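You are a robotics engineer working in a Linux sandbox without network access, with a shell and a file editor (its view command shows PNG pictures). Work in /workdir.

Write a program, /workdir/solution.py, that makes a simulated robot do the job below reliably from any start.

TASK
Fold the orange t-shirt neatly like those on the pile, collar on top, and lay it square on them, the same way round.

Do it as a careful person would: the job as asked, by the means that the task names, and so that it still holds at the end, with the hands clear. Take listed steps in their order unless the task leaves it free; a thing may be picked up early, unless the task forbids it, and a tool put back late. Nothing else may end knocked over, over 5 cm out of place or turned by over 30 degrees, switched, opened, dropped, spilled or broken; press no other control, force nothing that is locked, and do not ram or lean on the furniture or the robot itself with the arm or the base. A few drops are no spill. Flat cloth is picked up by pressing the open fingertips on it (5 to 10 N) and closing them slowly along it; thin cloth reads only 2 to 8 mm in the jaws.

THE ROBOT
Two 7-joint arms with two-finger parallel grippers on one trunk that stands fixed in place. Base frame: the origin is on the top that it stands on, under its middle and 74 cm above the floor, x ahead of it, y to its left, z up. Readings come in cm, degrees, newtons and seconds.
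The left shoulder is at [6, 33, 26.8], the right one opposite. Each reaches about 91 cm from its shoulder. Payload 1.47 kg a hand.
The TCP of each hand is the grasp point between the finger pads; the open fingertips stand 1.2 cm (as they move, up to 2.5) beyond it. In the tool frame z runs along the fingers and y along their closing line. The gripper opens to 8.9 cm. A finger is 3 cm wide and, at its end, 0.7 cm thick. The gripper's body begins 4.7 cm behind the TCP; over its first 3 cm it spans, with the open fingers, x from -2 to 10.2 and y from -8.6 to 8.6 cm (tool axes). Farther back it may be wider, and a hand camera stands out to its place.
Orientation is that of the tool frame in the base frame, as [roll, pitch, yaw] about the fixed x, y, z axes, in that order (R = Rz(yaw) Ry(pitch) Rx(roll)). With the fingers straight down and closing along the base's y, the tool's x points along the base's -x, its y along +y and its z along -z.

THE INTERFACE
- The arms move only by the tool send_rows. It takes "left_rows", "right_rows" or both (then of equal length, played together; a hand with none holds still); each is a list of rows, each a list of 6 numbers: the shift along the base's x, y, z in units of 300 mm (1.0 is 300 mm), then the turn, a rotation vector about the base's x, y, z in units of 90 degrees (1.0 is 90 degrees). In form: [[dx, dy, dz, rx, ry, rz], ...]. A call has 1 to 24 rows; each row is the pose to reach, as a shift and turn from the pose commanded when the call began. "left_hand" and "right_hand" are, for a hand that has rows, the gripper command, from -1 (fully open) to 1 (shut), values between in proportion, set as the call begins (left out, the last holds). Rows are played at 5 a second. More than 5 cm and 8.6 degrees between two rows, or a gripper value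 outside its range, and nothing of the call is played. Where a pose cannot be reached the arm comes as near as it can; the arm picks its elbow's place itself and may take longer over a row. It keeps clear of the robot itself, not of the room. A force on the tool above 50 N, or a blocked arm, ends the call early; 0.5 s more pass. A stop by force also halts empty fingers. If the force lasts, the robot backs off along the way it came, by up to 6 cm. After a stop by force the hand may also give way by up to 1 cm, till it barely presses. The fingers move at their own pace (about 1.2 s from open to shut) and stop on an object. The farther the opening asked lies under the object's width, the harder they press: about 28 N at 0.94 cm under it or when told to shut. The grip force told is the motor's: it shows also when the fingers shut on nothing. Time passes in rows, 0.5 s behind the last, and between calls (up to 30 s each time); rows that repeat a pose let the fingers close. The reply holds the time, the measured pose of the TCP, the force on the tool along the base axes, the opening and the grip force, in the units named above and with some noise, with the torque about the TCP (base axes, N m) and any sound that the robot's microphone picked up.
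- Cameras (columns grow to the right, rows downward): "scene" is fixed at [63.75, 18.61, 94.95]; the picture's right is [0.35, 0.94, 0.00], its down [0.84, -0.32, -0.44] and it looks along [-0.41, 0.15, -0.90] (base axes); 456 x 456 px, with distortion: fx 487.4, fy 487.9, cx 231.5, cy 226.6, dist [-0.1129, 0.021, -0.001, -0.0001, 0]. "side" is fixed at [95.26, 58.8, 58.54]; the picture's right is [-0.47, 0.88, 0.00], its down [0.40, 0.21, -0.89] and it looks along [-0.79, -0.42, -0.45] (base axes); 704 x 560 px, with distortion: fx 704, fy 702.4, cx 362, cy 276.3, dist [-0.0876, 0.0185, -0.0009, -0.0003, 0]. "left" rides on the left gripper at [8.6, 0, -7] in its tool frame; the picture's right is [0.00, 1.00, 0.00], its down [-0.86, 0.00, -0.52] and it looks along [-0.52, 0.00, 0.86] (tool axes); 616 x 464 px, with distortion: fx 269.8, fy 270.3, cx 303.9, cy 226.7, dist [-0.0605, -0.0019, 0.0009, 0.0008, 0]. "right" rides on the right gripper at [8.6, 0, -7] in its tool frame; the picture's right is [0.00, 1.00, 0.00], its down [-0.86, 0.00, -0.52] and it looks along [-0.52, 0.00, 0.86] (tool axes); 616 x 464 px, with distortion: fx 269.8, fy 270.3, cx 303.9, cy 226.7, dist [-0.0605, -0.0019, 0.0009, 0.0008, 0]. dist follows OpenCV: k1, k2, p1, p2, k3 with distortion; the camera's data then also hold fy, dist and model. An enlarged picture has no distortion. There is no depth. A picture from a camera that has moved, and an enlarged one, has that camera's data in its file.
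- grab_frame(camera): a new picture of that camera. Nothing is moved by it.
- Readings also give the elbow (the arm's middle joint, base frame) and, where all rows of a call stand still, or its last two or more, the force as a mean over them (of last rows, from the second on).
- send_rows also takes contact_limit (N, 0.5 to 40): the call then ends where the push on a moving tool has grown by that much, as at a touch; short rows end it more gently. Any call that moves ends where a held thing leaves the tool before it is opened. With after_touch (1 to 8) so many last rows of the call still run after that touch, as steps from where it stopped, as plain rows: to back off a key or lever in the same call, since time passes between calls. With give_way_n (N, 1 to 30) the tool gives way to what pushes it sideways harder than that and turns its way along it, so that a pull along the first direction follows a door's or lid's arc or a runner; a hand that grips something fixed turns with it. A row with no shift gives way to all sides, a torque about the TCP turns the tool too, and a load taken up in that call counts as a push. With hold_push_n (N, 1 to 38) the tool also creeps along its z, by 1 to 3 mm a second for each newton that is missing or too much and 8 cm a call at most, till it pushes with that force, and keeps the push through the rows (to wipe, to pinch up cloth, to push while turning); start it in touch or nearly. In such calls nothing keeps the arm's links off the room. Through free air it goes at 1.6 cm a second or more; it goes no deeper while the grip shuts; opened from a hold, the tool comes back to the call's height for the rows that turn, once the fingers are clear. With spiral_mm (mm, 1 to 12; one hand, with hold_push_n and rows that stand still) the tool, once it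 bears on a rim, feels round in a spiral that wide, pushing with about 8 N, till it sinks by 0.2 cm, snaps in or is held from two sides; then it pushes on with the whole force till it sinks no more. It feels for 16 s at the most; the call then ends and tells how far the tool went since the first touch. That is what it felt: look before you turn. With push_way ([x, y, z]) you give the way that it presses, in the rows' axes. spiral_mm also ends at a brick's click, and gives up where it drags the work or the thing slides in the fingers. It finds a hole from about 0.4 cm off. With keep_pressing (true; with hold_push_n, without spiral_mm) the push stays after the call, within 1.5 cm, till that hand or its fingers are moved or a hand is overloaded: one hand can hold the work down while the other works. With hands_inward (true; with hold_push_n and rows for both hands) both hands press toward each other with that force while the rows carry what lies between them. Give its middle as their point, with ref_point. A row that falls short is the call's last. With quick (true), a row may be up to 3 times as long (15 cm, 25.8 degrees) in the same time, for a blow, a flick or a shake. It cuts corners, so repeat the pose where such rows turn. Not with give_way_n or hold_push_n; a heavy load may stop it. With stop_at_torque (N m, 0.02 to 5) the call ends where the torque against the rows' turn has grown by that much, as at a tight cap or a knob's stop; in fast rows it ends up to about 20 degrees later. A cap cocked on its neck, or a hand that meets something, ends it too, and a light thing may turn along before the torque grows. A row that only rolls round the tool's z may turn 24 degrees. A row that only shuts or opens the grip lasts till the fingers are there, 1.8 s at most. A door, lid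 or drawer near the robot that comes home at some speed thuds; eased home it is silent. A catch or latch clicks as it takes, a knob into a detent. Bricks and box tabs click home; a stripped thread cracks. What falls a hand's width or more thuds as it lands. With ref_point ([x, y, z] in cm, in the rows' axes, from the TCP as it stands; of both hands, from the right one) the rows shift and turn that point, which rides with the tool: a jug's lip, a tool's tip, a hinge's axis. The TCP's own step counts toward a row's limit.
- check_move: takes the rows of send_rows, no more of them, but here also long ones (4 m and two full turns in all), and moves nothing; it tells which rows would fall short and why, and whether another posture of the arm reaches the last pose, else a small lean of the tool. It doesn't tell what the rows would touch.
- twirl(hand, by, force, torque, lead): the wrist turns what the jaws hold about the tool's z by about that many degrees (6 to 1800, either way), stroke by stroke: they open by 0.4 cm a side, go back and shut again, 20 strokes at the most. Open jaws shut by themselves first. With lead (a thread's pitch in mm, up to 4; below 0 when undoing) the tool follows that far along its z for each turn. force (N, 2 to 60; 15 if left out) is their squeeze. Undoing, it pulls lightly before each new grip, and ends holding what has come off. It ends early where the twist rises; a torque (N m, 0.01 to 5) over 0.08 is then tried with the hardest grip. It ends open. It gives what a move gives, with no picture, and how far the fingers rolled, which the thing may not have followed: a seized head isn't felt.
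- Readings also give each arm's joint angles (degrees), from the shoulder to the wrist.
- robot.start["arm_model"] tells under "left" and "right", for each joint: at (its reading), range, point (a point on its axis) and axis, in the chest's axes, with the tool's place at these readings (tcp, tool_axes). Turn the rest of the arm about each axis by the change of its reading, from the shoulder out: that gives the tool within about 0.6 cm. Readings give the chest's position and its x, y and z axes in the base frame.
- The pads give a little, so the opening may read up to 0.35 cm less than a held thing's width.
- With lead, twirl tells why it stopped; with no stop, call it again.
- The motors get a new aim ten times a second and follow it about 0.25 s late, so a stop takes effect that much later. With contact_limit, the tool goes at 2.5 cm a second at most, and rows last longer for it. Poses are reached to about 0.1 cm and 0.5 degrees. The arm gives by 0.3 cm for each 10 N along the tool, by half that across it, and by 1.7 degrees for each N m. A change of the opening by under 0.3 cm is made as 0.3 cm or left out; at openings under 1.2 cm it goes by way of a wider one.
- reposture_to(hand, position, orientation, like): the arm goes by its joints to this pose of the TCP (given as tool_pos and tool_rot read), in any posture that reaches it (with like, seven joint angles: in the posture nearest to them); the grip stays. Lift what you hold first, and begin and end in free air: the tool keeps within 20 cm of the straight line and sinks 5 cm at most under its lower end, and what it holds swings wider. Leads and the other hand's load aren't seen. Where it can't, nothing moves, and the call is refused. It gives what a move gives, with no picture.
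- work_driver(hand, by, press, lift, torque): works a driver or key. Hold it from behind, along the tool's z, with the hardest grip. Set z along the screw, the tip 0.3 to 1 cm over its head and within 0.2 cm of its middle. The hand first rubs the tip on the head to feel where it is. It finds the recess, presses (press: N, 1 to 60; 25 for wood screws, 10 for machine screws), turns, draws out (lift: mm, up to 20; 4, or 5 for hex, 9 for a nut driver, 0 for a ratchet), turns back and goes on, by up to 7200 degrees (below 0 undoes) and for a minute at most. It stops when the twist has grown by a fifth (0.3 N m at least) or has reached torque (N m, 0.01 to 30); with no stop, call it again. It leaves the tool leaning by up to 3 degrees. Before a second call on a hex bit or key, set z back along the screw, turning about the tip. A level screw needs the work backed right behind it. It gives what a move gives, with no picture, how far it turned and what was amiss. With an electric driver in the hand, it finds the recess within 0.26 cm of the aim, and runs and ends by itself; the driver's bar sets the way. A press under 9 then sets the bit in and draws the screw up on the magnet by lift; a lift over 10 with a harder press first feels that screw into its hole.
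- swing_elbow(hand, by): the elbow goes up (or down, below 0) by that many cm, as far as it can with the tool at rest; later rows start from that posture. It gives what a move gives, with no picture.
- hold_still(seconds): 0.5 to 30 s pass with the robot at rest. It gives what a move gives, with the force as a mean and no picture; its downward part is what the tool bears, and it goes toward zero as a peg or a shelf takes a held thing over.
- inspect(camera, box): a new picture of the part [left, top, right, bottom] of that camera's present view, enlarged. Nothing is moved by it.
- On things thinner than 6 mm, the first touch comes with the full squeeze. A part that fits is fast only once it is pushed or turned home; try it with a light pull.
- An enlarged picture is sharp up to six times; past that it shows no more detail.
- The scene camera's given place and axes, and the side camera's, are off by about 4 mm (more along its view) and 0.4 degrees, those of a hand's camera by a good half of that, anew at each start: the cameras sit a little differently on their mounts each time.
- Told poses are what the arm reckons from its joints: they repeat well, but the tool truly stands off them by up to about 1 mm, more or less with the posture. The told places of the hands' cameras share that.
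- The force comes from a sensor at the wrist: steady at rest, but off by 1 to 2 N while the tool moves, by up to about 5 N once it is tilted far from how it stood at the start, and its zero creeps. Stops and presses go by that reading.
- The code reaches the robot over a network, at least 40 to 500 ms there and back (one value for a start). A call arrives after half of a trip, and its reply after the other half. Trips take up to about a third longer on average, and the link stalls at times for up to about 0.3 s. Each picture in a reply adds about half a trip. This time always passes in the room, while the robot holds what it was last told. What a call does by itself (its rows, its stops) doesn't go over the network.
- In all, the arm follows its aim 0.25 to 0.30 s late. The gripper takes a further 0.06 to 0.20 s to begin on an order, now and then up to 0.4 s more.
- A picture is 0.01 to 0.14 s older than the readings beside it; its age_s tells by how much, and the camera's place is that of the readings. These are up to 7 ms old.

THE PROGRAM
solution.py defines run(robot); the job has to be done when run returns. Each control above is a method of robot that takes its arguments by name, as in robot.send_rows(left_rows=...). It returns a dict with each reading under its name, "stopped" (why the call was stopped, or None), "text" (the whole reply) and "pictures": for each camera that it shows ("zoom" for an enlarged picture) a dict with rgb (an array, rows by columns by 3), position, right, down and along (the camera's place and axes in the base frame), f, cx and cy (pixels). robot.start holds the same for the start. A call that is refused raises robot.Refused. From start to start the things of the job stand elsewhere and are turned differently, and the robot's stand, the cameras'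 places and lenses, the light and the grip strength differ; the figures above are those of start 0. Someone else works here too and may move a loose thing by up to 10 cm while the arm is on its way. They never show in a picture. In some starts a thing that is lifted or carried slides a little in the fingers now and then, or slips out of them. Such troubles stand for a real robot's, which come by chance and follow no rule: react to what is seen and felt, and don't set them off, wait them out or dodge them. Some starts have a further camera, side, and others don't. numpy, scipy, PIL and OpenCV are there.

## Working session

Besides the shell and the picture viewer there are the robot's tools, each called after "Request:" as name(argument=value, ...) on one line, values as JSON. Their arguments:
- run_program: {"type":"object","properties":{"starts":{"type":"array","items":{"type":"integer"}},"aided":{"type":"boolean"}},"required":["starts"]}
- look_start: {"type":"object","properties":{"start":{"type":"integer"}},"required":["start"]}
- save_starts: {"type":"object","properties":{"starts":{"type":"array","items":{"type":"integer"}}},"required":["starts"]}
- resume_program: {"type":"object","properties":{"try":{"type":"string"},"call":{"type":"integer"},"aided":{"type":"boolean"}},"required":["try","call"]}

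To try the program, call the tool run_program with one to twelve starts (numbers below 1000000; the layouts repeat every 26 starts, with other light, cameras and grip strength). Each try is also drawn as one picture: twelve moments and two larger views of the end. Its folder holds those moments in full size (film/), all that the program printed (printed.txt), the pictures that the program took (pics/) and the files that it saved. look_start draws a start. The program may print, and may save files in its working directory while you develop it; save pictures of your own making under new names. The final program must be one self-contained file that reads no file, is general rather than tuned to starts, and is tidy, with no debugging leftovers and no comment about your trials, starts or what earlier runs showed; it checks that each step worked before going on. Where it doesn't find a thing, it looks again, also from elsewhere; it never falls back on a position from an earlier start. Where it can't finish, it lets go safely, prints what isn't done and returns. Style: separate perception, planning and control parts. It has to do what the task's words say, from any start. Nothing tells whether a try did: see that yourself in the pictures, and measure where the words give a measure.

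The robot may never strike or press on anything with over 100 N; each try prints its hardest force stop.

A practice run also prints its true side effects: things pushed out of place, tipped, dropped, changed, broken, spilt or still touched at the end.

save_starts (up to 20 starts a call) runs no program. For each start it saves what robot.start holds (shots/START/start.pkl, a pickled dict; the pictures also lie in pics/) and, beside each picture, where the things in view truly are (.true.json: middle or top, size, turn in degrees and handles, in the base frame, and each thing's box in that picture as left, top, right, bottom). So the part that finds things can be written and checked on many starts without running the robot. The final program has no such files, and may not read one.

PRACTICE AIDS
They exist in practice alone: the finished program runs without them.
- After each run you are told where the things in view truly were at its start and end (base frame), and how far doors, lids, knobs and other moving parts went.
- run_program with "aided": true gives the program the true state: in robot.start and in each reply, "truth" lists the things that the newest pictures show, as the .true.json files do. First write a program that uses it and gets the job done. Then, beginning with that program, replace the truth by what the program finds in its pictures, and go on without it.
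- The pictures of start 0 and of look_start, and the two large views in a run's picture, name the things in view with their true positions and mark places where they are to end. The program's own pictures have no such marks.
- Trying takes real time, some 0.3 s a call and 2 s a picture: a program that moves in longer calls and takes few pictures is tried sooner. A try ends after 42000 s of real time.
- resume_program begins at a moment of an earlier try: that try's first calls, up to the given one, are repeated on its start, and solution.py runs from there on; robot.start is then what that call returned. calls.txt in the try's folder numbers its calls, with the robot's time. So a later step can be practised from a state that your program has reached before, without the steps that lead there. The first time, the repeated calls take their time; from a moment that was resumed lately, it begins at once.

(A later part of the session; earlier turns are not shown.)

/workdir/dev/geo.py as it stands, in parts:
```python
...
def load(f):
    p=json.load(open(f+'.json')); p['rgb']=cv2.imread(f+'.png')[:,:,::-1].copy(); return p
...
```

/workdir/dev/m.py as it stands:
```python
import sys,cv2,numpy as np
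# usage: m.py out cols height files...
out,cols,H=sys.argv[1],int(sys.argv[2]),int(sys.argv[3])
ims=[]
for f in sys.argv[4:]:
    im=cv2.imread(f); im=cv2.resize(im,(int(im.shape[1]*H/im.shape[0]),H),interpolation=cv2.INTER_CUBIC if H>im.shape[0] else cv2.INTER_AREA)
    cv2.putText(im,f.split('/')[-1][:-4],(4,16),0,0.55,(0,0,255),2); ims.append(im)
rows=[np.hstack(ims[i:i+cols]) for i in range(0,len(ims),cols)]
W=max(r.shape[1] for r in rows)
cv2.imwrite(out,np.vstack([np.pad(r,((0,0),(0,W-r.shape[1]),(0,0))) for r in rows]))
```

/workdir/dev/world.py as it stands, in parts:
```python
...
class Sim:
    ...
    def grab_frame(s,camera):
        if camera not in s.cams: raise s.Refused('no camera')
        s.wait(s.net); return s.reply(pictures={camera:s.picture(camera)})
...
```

View /workdir/out/a.png

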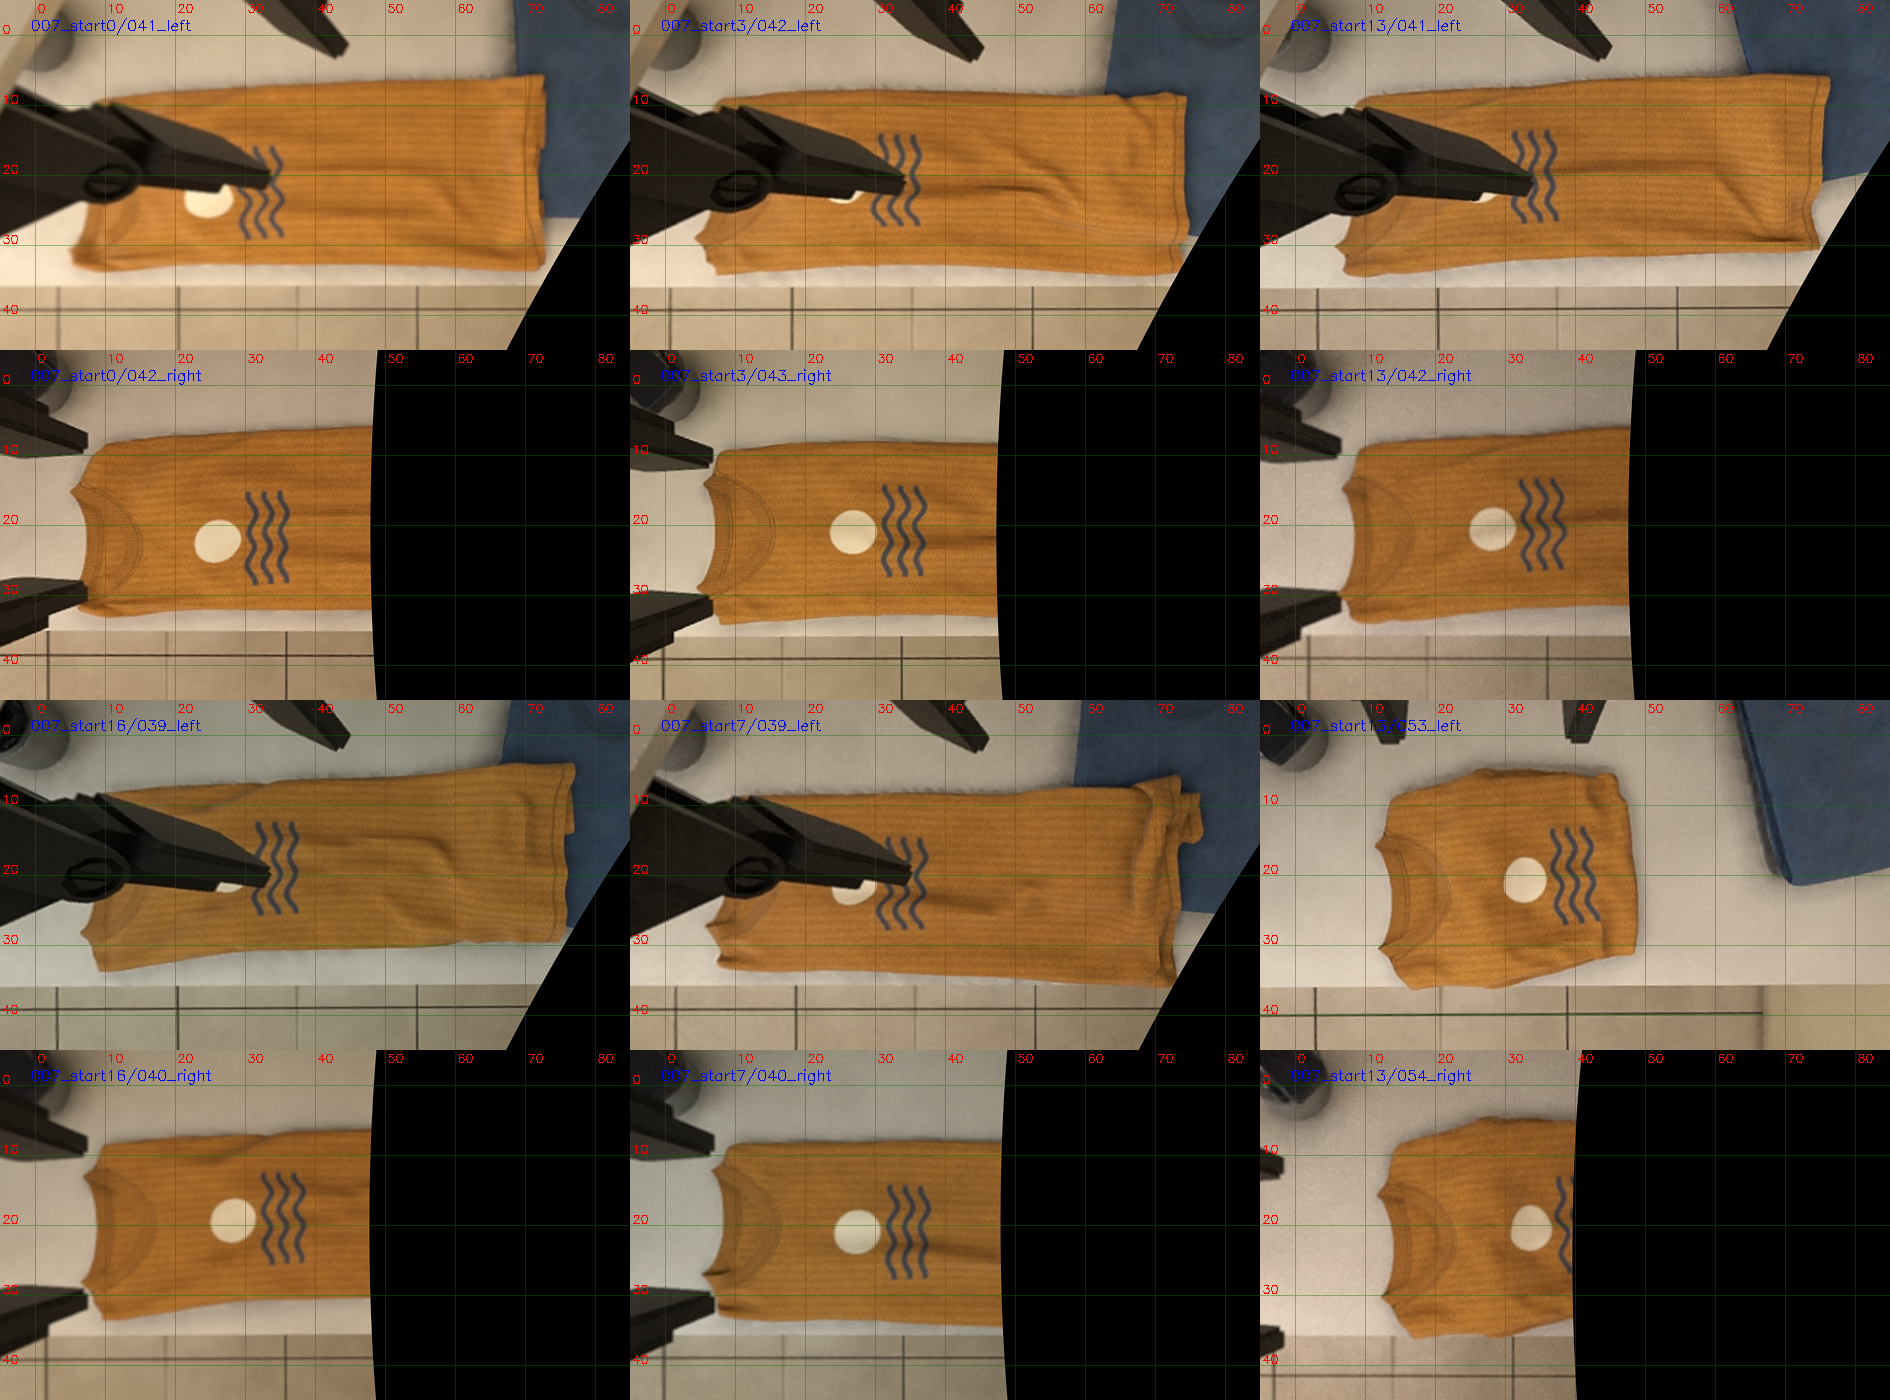

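```bash
cd /workdir; R=runs/007_start13/pics; ls $R/*.png | xargs -n1 basename | tr '\n' ' '; python3 dev/m.py out/a.png 3 480 $R/043_side.png $R/048_side.png $R/055_side.png $R/061_side.png $R/062_scene.png $R/066_left.png 2>&1 | tail -1
```

```text
000_left.png 000_right.png 000_scene.png 000_side.png 003_left.png 004_right.png 009_right.png 010_side.png 015_side.png 016_scene.png 020_left.png 021_side.png 025_side.png 026_scene.png 030_right.png 031_side.png 036_side.png 037_scene.png 041_left.png 042_right.png 043_side.png 048_side.png 049_scene.png 053_left.png 054_right.png 055_side.png 061_side.png 062_scene.png 066_left.png 067_side.png 
```

View /workdir/out/a.png

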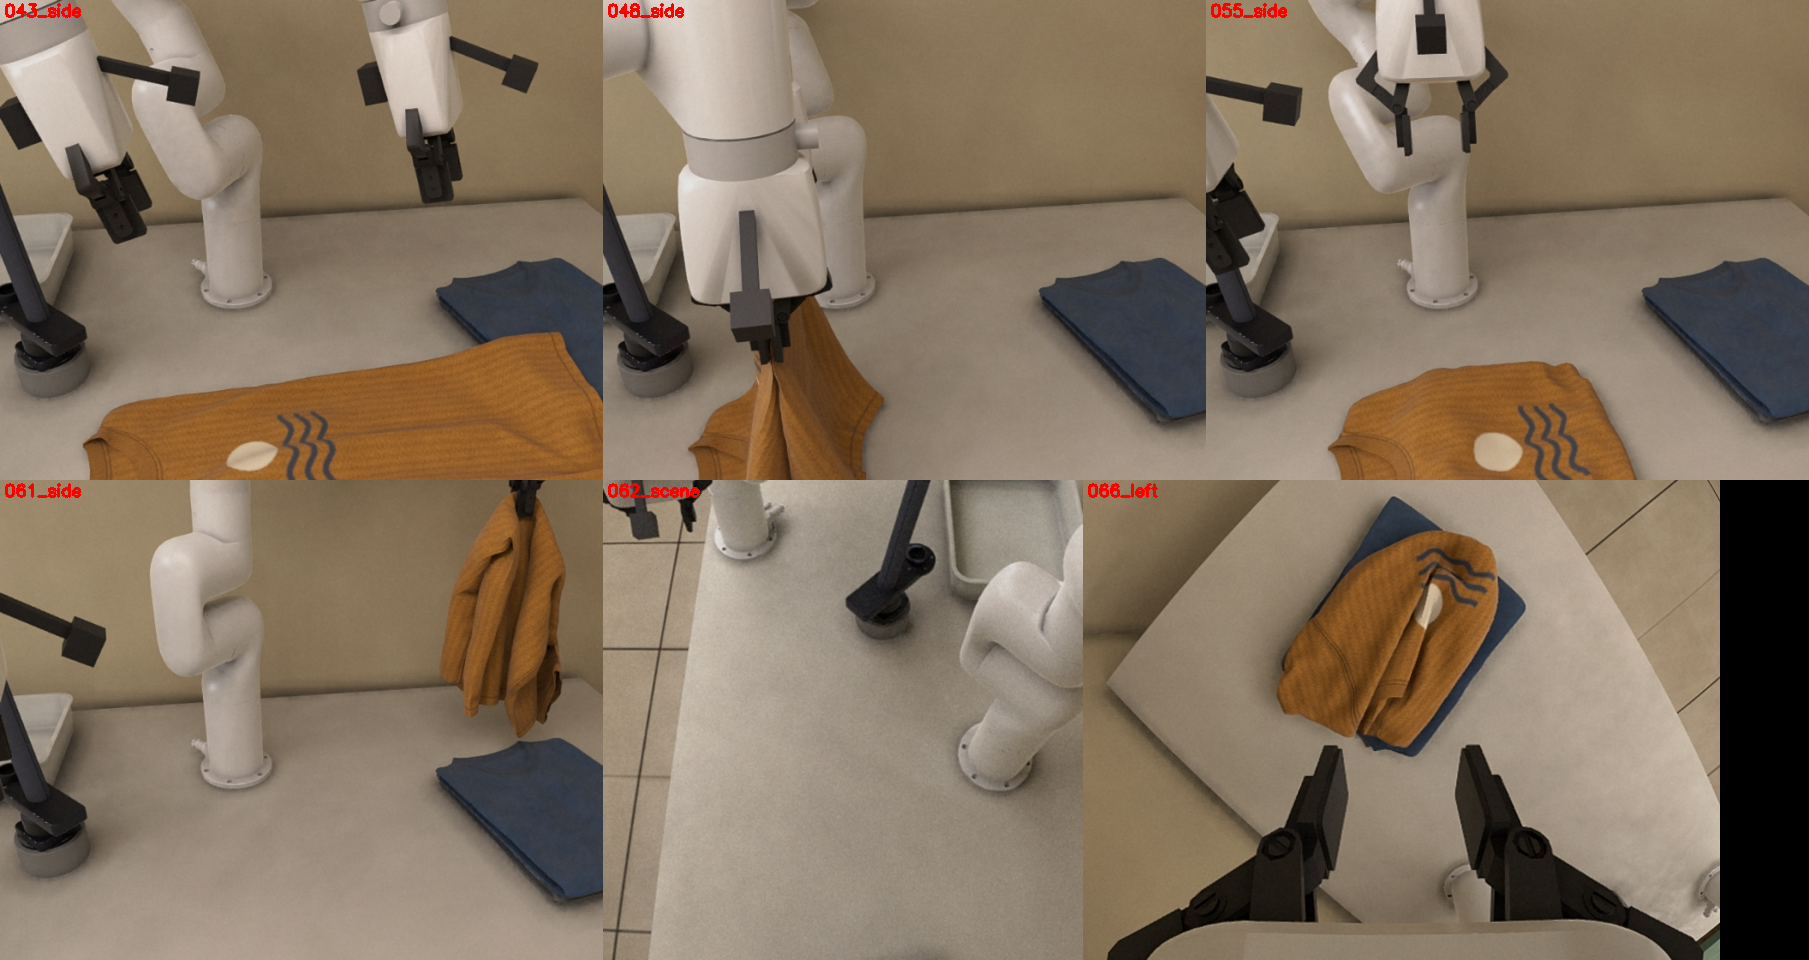

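```bash
cd /workdir; grep -A2 -E "^\[(33|37|39|43|44|48)\]" runs/007_start3/log.txt | cut -c1-170; cat > dev/reach.py <<'E'
import json,glob,numpy as np
S2=2**.5
TAB=np.array([[1,1,0],[-1,1,0],[0,0,S2]])/S2
sh=np.array([27.6,-19.1]); hv=lambda a:np.array([np.cos(np.radians(a)),np.sin(np.radians(a))])
def reach(z,t,L=63.8): t=np.radians(t); zw=z+24.7*np.cos(t)-7.6*np.sin(t); return np.sqrt(L**2-(zw-26.8)**2)+24.7*np.sin(t)+7.6*np.cos(t)
print([(t,round(reach(42,t),1),round(reach(7,t),1)) for t in(30,45,60,70)])
for k in range(25):
    th=[t for f in glob.glob(f'shots/{k}/pics/*.true.json') for t in json.load(open(f))['things']]
    p=[t for t in th if 'folded' in t['name'] and t['centre'][2]>2][0]; h=[t for t in th if 'orange' in t['name']][0]
    c=(TAB.T@p['centre'])[:2]; ex=hv(p['yaw']+45); up=hv(p['yaw']+135); nt=c+up*18-ex*11.5; nb=c-up*17-ex*11.5
    hc=np.array(h['corners'])@TAB; gap=-(((hc[:,:2]-c)@ex).max()+14.3)
    need=lambda t:next(d for d in np.arange(0,30,.5) if np.linalg.norm(nt-ex*d-sh)<reach(42,t) and np.linalg.norm(nb-ex*d-sh)<reach(7,t))
    print(k,c.round(),round(p['yaw']-45),'top',np.linalg.norm(nt-sh).round(),'bot',np.linalg.norm(nb-sh).round(),'move45',need(45),'move60',need(60),'gap to heap',gap.round())
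E
python3 dev/reach.py
```

```text
[33] release t=66.7 real=1931 stop=None
    l [17.0, 48.8, 36.8] off 0.2 F[-0.7, -0.4, -0.5] w4.44 q[-11, -26, 24, 122, 3, 67, 26] el[-22, 19, 55]
    r [20.0, 17.9, 36.7] off 0.1 F[0.4, 0.4, 0.0] w4.48 q[0, -47, 38, 127, 32, 76, -16] el[12, -30, 50]
--
[37] press t=71.1 real=1972 stop=None
    l [10.3, 42.2, 2.6] off 0.2 F[-3.0, 0.5, 4.9] w5.96 q[-48, 0, 67, 158, 0, 22, 153] el[-14, 30, 56]
    r [30.7, 42.1, 2.5] off 0.1 F[-0.7, 0.6, 2.9] w5.99 q[9, 52, 43, 90, -40, 55, -70] el[39, 4, 42]
--
[39] hang fold t=78.8 real=2099 stop=None
    l [-9.5, 58.0, 43.0] off 0.0 F[-0.6, -0.1, 0.6] w0.0 q[6, -30, -22, 108, -11, 100, 21] el[-28, 23, 55]
    r [-12.7, 37.8, 43.0] off 0.0 F[-0.3, -0.1, -0.9] w0.0 q[53, 34, 49, 57, -31, 71, 57] el[21, -1, 49]
--
[43] lay pack t=85.5 real=2160 stop=None
    l [23.0, 52.9, 4.0] off 0.1 F[-0.8, -0.4, -0.1] w0.0 q[19, 21, -5, 123, 4, 36, 48] el[-5, 35, 52]
    r [19.8, 32.7, 4.0] off 0.1 F[0.4, -0.1, -0.1] w0.0 q[14, 34, 41, 115, -32, 43, 39] el[34, -1, 49]
--
[44] release t=90.1 real=2233 stop=stopped in row 8 (left hand): the arm was blocked (forearm on something outside); the commanded pose is now the measured one
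    l [1.3, 42.6, 40.2] off 1.2 F[-0.2, -0.1, -0.4] w5.0 q[19, -57, -6, 136, -6, 84, 2] el[-39, 19, 47]
    r [23.8, 10.7, 36.3] off 1.0 F[0.2, 0.5, -0.4] w4.96 q[15, -56, 22, 138, 23, 78, -16] el[15, -37, 47]
--
[48] press t=95.0 real=2278 stop=None
    l [21.7, 70.7, 6.3] off 0.1 F[-0.6, -0.0, 0.5] w7.99 q[18, 37, -23, 96, 18, 50, -57] el[-1, 39, 47]
    r [30.0, 8.0, 36.0] off 0.0 F[0.4, -0.0, -0.3] w4.96 q[14, -42, 16, 129, 11, 92, -28] el[18, -32, 52]
[(30, np.float64(73.7), np.float64(82.7)), (45, np.float64(80.5), np.float64(86.2)), (60, np.float64(85.4), np.float64(87.4)), (70, np.float64(87.4), np.float64(86.9))]
0 [ 8. 82.] 2 top 97.0 bot 90.0 move45 17.5 move60 12.0 gap to heap 11.0
1 [10. 78.] 12 top 88.0 bot 89.0 move45 8.0 move60 3.0 gap to heap 13.0
2 [ 6. 51.] -3 top 72.0 bot 58.0 move45 0.0 move60 0.0 gap to heap 11.0
3 [10. 76.] -9 top 94.0 bot 81.0 move45 17.0 move60 10.5 gap to heap 10.0
4 [ 2. 81.] 22 top 91.0 bot 96.0 move45 11.0 move60 9.5 gap to heap 10.0
5 [10. 71.] 8 top 84.0 bot 81.0 move45 3.5 move60 0.0 gap to heap 4.0
6 [10. 76.] -5 top 92.0 bot 82.0 move45 14.0 move60 8.0 gap to heap 7.0
7 [ 7. 72.] -7 top 91.0 bot 77.0 move45 13.0 move60 7.0 gap to heap 10.0
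8 [ 5. 76.] 10 top 89.0 bot 86.0 move45 9.0 move60 3.5 gap to heap 6.0
9 [11. 81.] 17 top 89.0 bot 94.0 move45 8.5 move60 7.0 gap to heap 11.0
10 [ 1. 82.] 21 top 92.0 bot 96.0 move45 12.0 move60 9.5 gap to heap 10.0
11 [11. 77.] 14 top 87.0 bot 90.0 move45 6.5 move60 2.5 gap to heap 5.0
12 [12. 50.] 3 top 66.0 bot 59.0 move45 0.0 move60 0.0 gap to heap 7.0
13 [ 2. 77.] 14 top 91.0 bot 90.0 move45 10.5 move60 5.5 gap to heap 4.0
14 [ 4. 81.] 1 top 98.0 bot 89.0 move45 19.5 move60 14.0 gap to heap 12.0
15 [ 6. 74.] -2 top 91.0 bot 81.0 move45 12.5 move60 6.5 gap to heap 3.0
16 [10. 79.] -10 top 97.0 bot 84.0 move45 20.5 move60 14.5 gap to heap 9.0Traceback (most recent call last):
  File "/workdir/dev/reach.py", line 13, in <module>
    print(k,c.round(),round(p['yaw']-45),'top',np.linalg.norm(nt-sh).round(),'bot',np.linalg.norm(nb-sh).round(),'move45',need(45),'move60',need(60),'gap to heap',gap.round())
                                                                                                                          ~~~~^^^^
  File "/workdir/dev/reach.py", line 12, in <lambda>
    need=lambda t:next(d for d in np.arange(0,30,.5) if np.linalg.norm(nt-ex*d-sh)<reach(42,t) and np.linalg.norm(nb-ex*d-sh)<reach(7,t))
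                  ~~~~^^^^^^^^^^^^^^^^^^^^^^^^^^^^^^^^^^^^^^^^^^^^^^^^^^^^^^^^^^^^^^^^^^^^^^^^^^^^^^^^^^^^^^^^^^^^^^^^^^^^^^^^^^^^^^^^^^^
StopIteration
```

```bash
cd /workdir; head -8 runs/007_start0/calls.txt | cut -c1-200; cat > solution.py <<'E'
import time
def run(robot):
    print(sorted(robot.start.keys()), list(robot.start['pictures']), 'begin', round(time.time()%10000))
    for _ in range(3): robot.grab_frame(camera='left')
    print('end', round(time.time()%10000))
E
```

```text
1 2.4 s send_rows
2 3.4 s send_rows
3 3.5 s grab_frame
4 3.7 s grab_frame
5 5.9 s send_rows
6 9.8 s send_rows
7 9.9 s grab_frame
8 10.0 s grab_frame
```

Request:
resume_program(try="007_start0", call=2, aided=true)

```text
start 0: the program ran to its end; ended at 4 s after 3 calls; force stops 0; side effects: none; picture: runs/008_start0/film.png
truly, at the start (base frame, cm): orange t-shirt middle [34.5, 21.6, 2.8], its own corners (two of the hem, then the upper outer ends) [[44.0, 19.1, 0.1], [38.3, 29.2, 1.8], [48.1, 15.4, 0.1], [20.0, 16.0, 0.1]], the middle of its top edge [33.9, 37.6, 1.3], 18% lying open; folded t-shirt middle [63.4, 52.5, 2.9], turned 47.0 degrees; folded t-shirt middle [62.5, 54.2, 0.9], turned 44.0 degrees
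truly, at the end (base frame, cm): orange t-shirt middle [34.5, 21.6, 2.8], its own corners (two of the hem, then the upper outer ends) [[44.0, 19.1, 0.1], [38.3, 29.2, 1.8], [48.1, 15.4, 0.1], [20.0, 16.0, 0.1]], the middle of its top edge [33.9, 37.6, 1.3], 18% lying open
['arm_model', 'chest axes', 'chest position', "left joints allow a turn about the tool's z of", 'left_contact_force', 'left_elbow', 'left_finger_force', 'left_grip_width', 'left_joint angles', 'left_tool_pos', 'left_tool_rot', 'left_torque', 'pictures', "right joints allow a turn about the tool's z of", 'right_contact_force', 'right_elbow', 'right_finger_force', 'right_grip_width', 'right_joint angles', 'right_tool_pos', 'right_tool_rot', 'right_torque', 'stopped', 'text', 'time_s', 'truth'] [] begin 2338
end 2342
```

Request:
resume_program(try="007_start3", call=2, aided=true)

```text
start 3: the program ran to its end; ended at 6 s after 3 calls; force stops 0; side effects: none; picture: runs/009_start3/film.png
truly, at the start (base frame, cm): orange t-shirt middle [36.3, 16.6, 2.8], its own corners (two of the hem, then the upper outer ends) [[45.6, 19.6, 0.1], [35.3, 25.0, 1.8], [51.0, 18.7, 0.1], [27.1, 4.0, 0.1]], the middle of its top edge [27.1, 29.7, 1.3], 18% lying open; folded t-shirt middle [60.8, 46.6, 2.9], turned 36.0 degrees; folded t-shirt middle [60.5, 48.4, 0.9], turned 34.0 degrees
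truly, at the end (base frame, cm): orange t-shirt middle [36.3, 16.6, 2.8], its own corners (two of the hem, then the upper outer ends) [[45.6, 19.6, 0.1], [35.3, 25.0, 1.8], [51.0, 18.7, 0.1], [27.1, 4.0, 0.1]], the middle of its top edge [27.1, 29.7, 1.3], 18% lying open
['arm_model', 'chest axes', 'chest position', "left joints allow a turn about the tool's z of", 'left_contact_force', 'left_elbow', 'left_finger_force', 'left_grip_width', 'left_joint angles', 'left_tool_pos', 'left_tool_rot', 'left_torque', 'pictures', "right joints allow a turn about the tool's z of", 'right_contact_force', 'right_elbow', 'right_finger_force', 'right_grip_width', 'right_joint angles', 'right_tool_pos', 'right_tool_rot', 'right_torque', 'stopped', 'text', 'time_s', 'truth'] [] begin 2422
end 2430
```

```bash
cd /workdir; R=runs/007_start; python3 dev/geo.py -12,42,-2,70,8 3 ${R}0/pics/030_right.png ${R}3/pics/031_right.png ${R}13/pics/030_right.png ${R}16/pics/028_right.png ${R}7/pics/028_right.png; cp out/a.png out/b.png; python3 dev/geo.py -12,42,5,85,7 3 ${R}0/pics/020_left.png ${R}3/pics/020_left.png ${R}13/pics/020_left.png ${R}16/pics/018_left.png ${R}7/pics/018_left.png ${R}5/pics/018_left.png
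```

```text
(no output)
```

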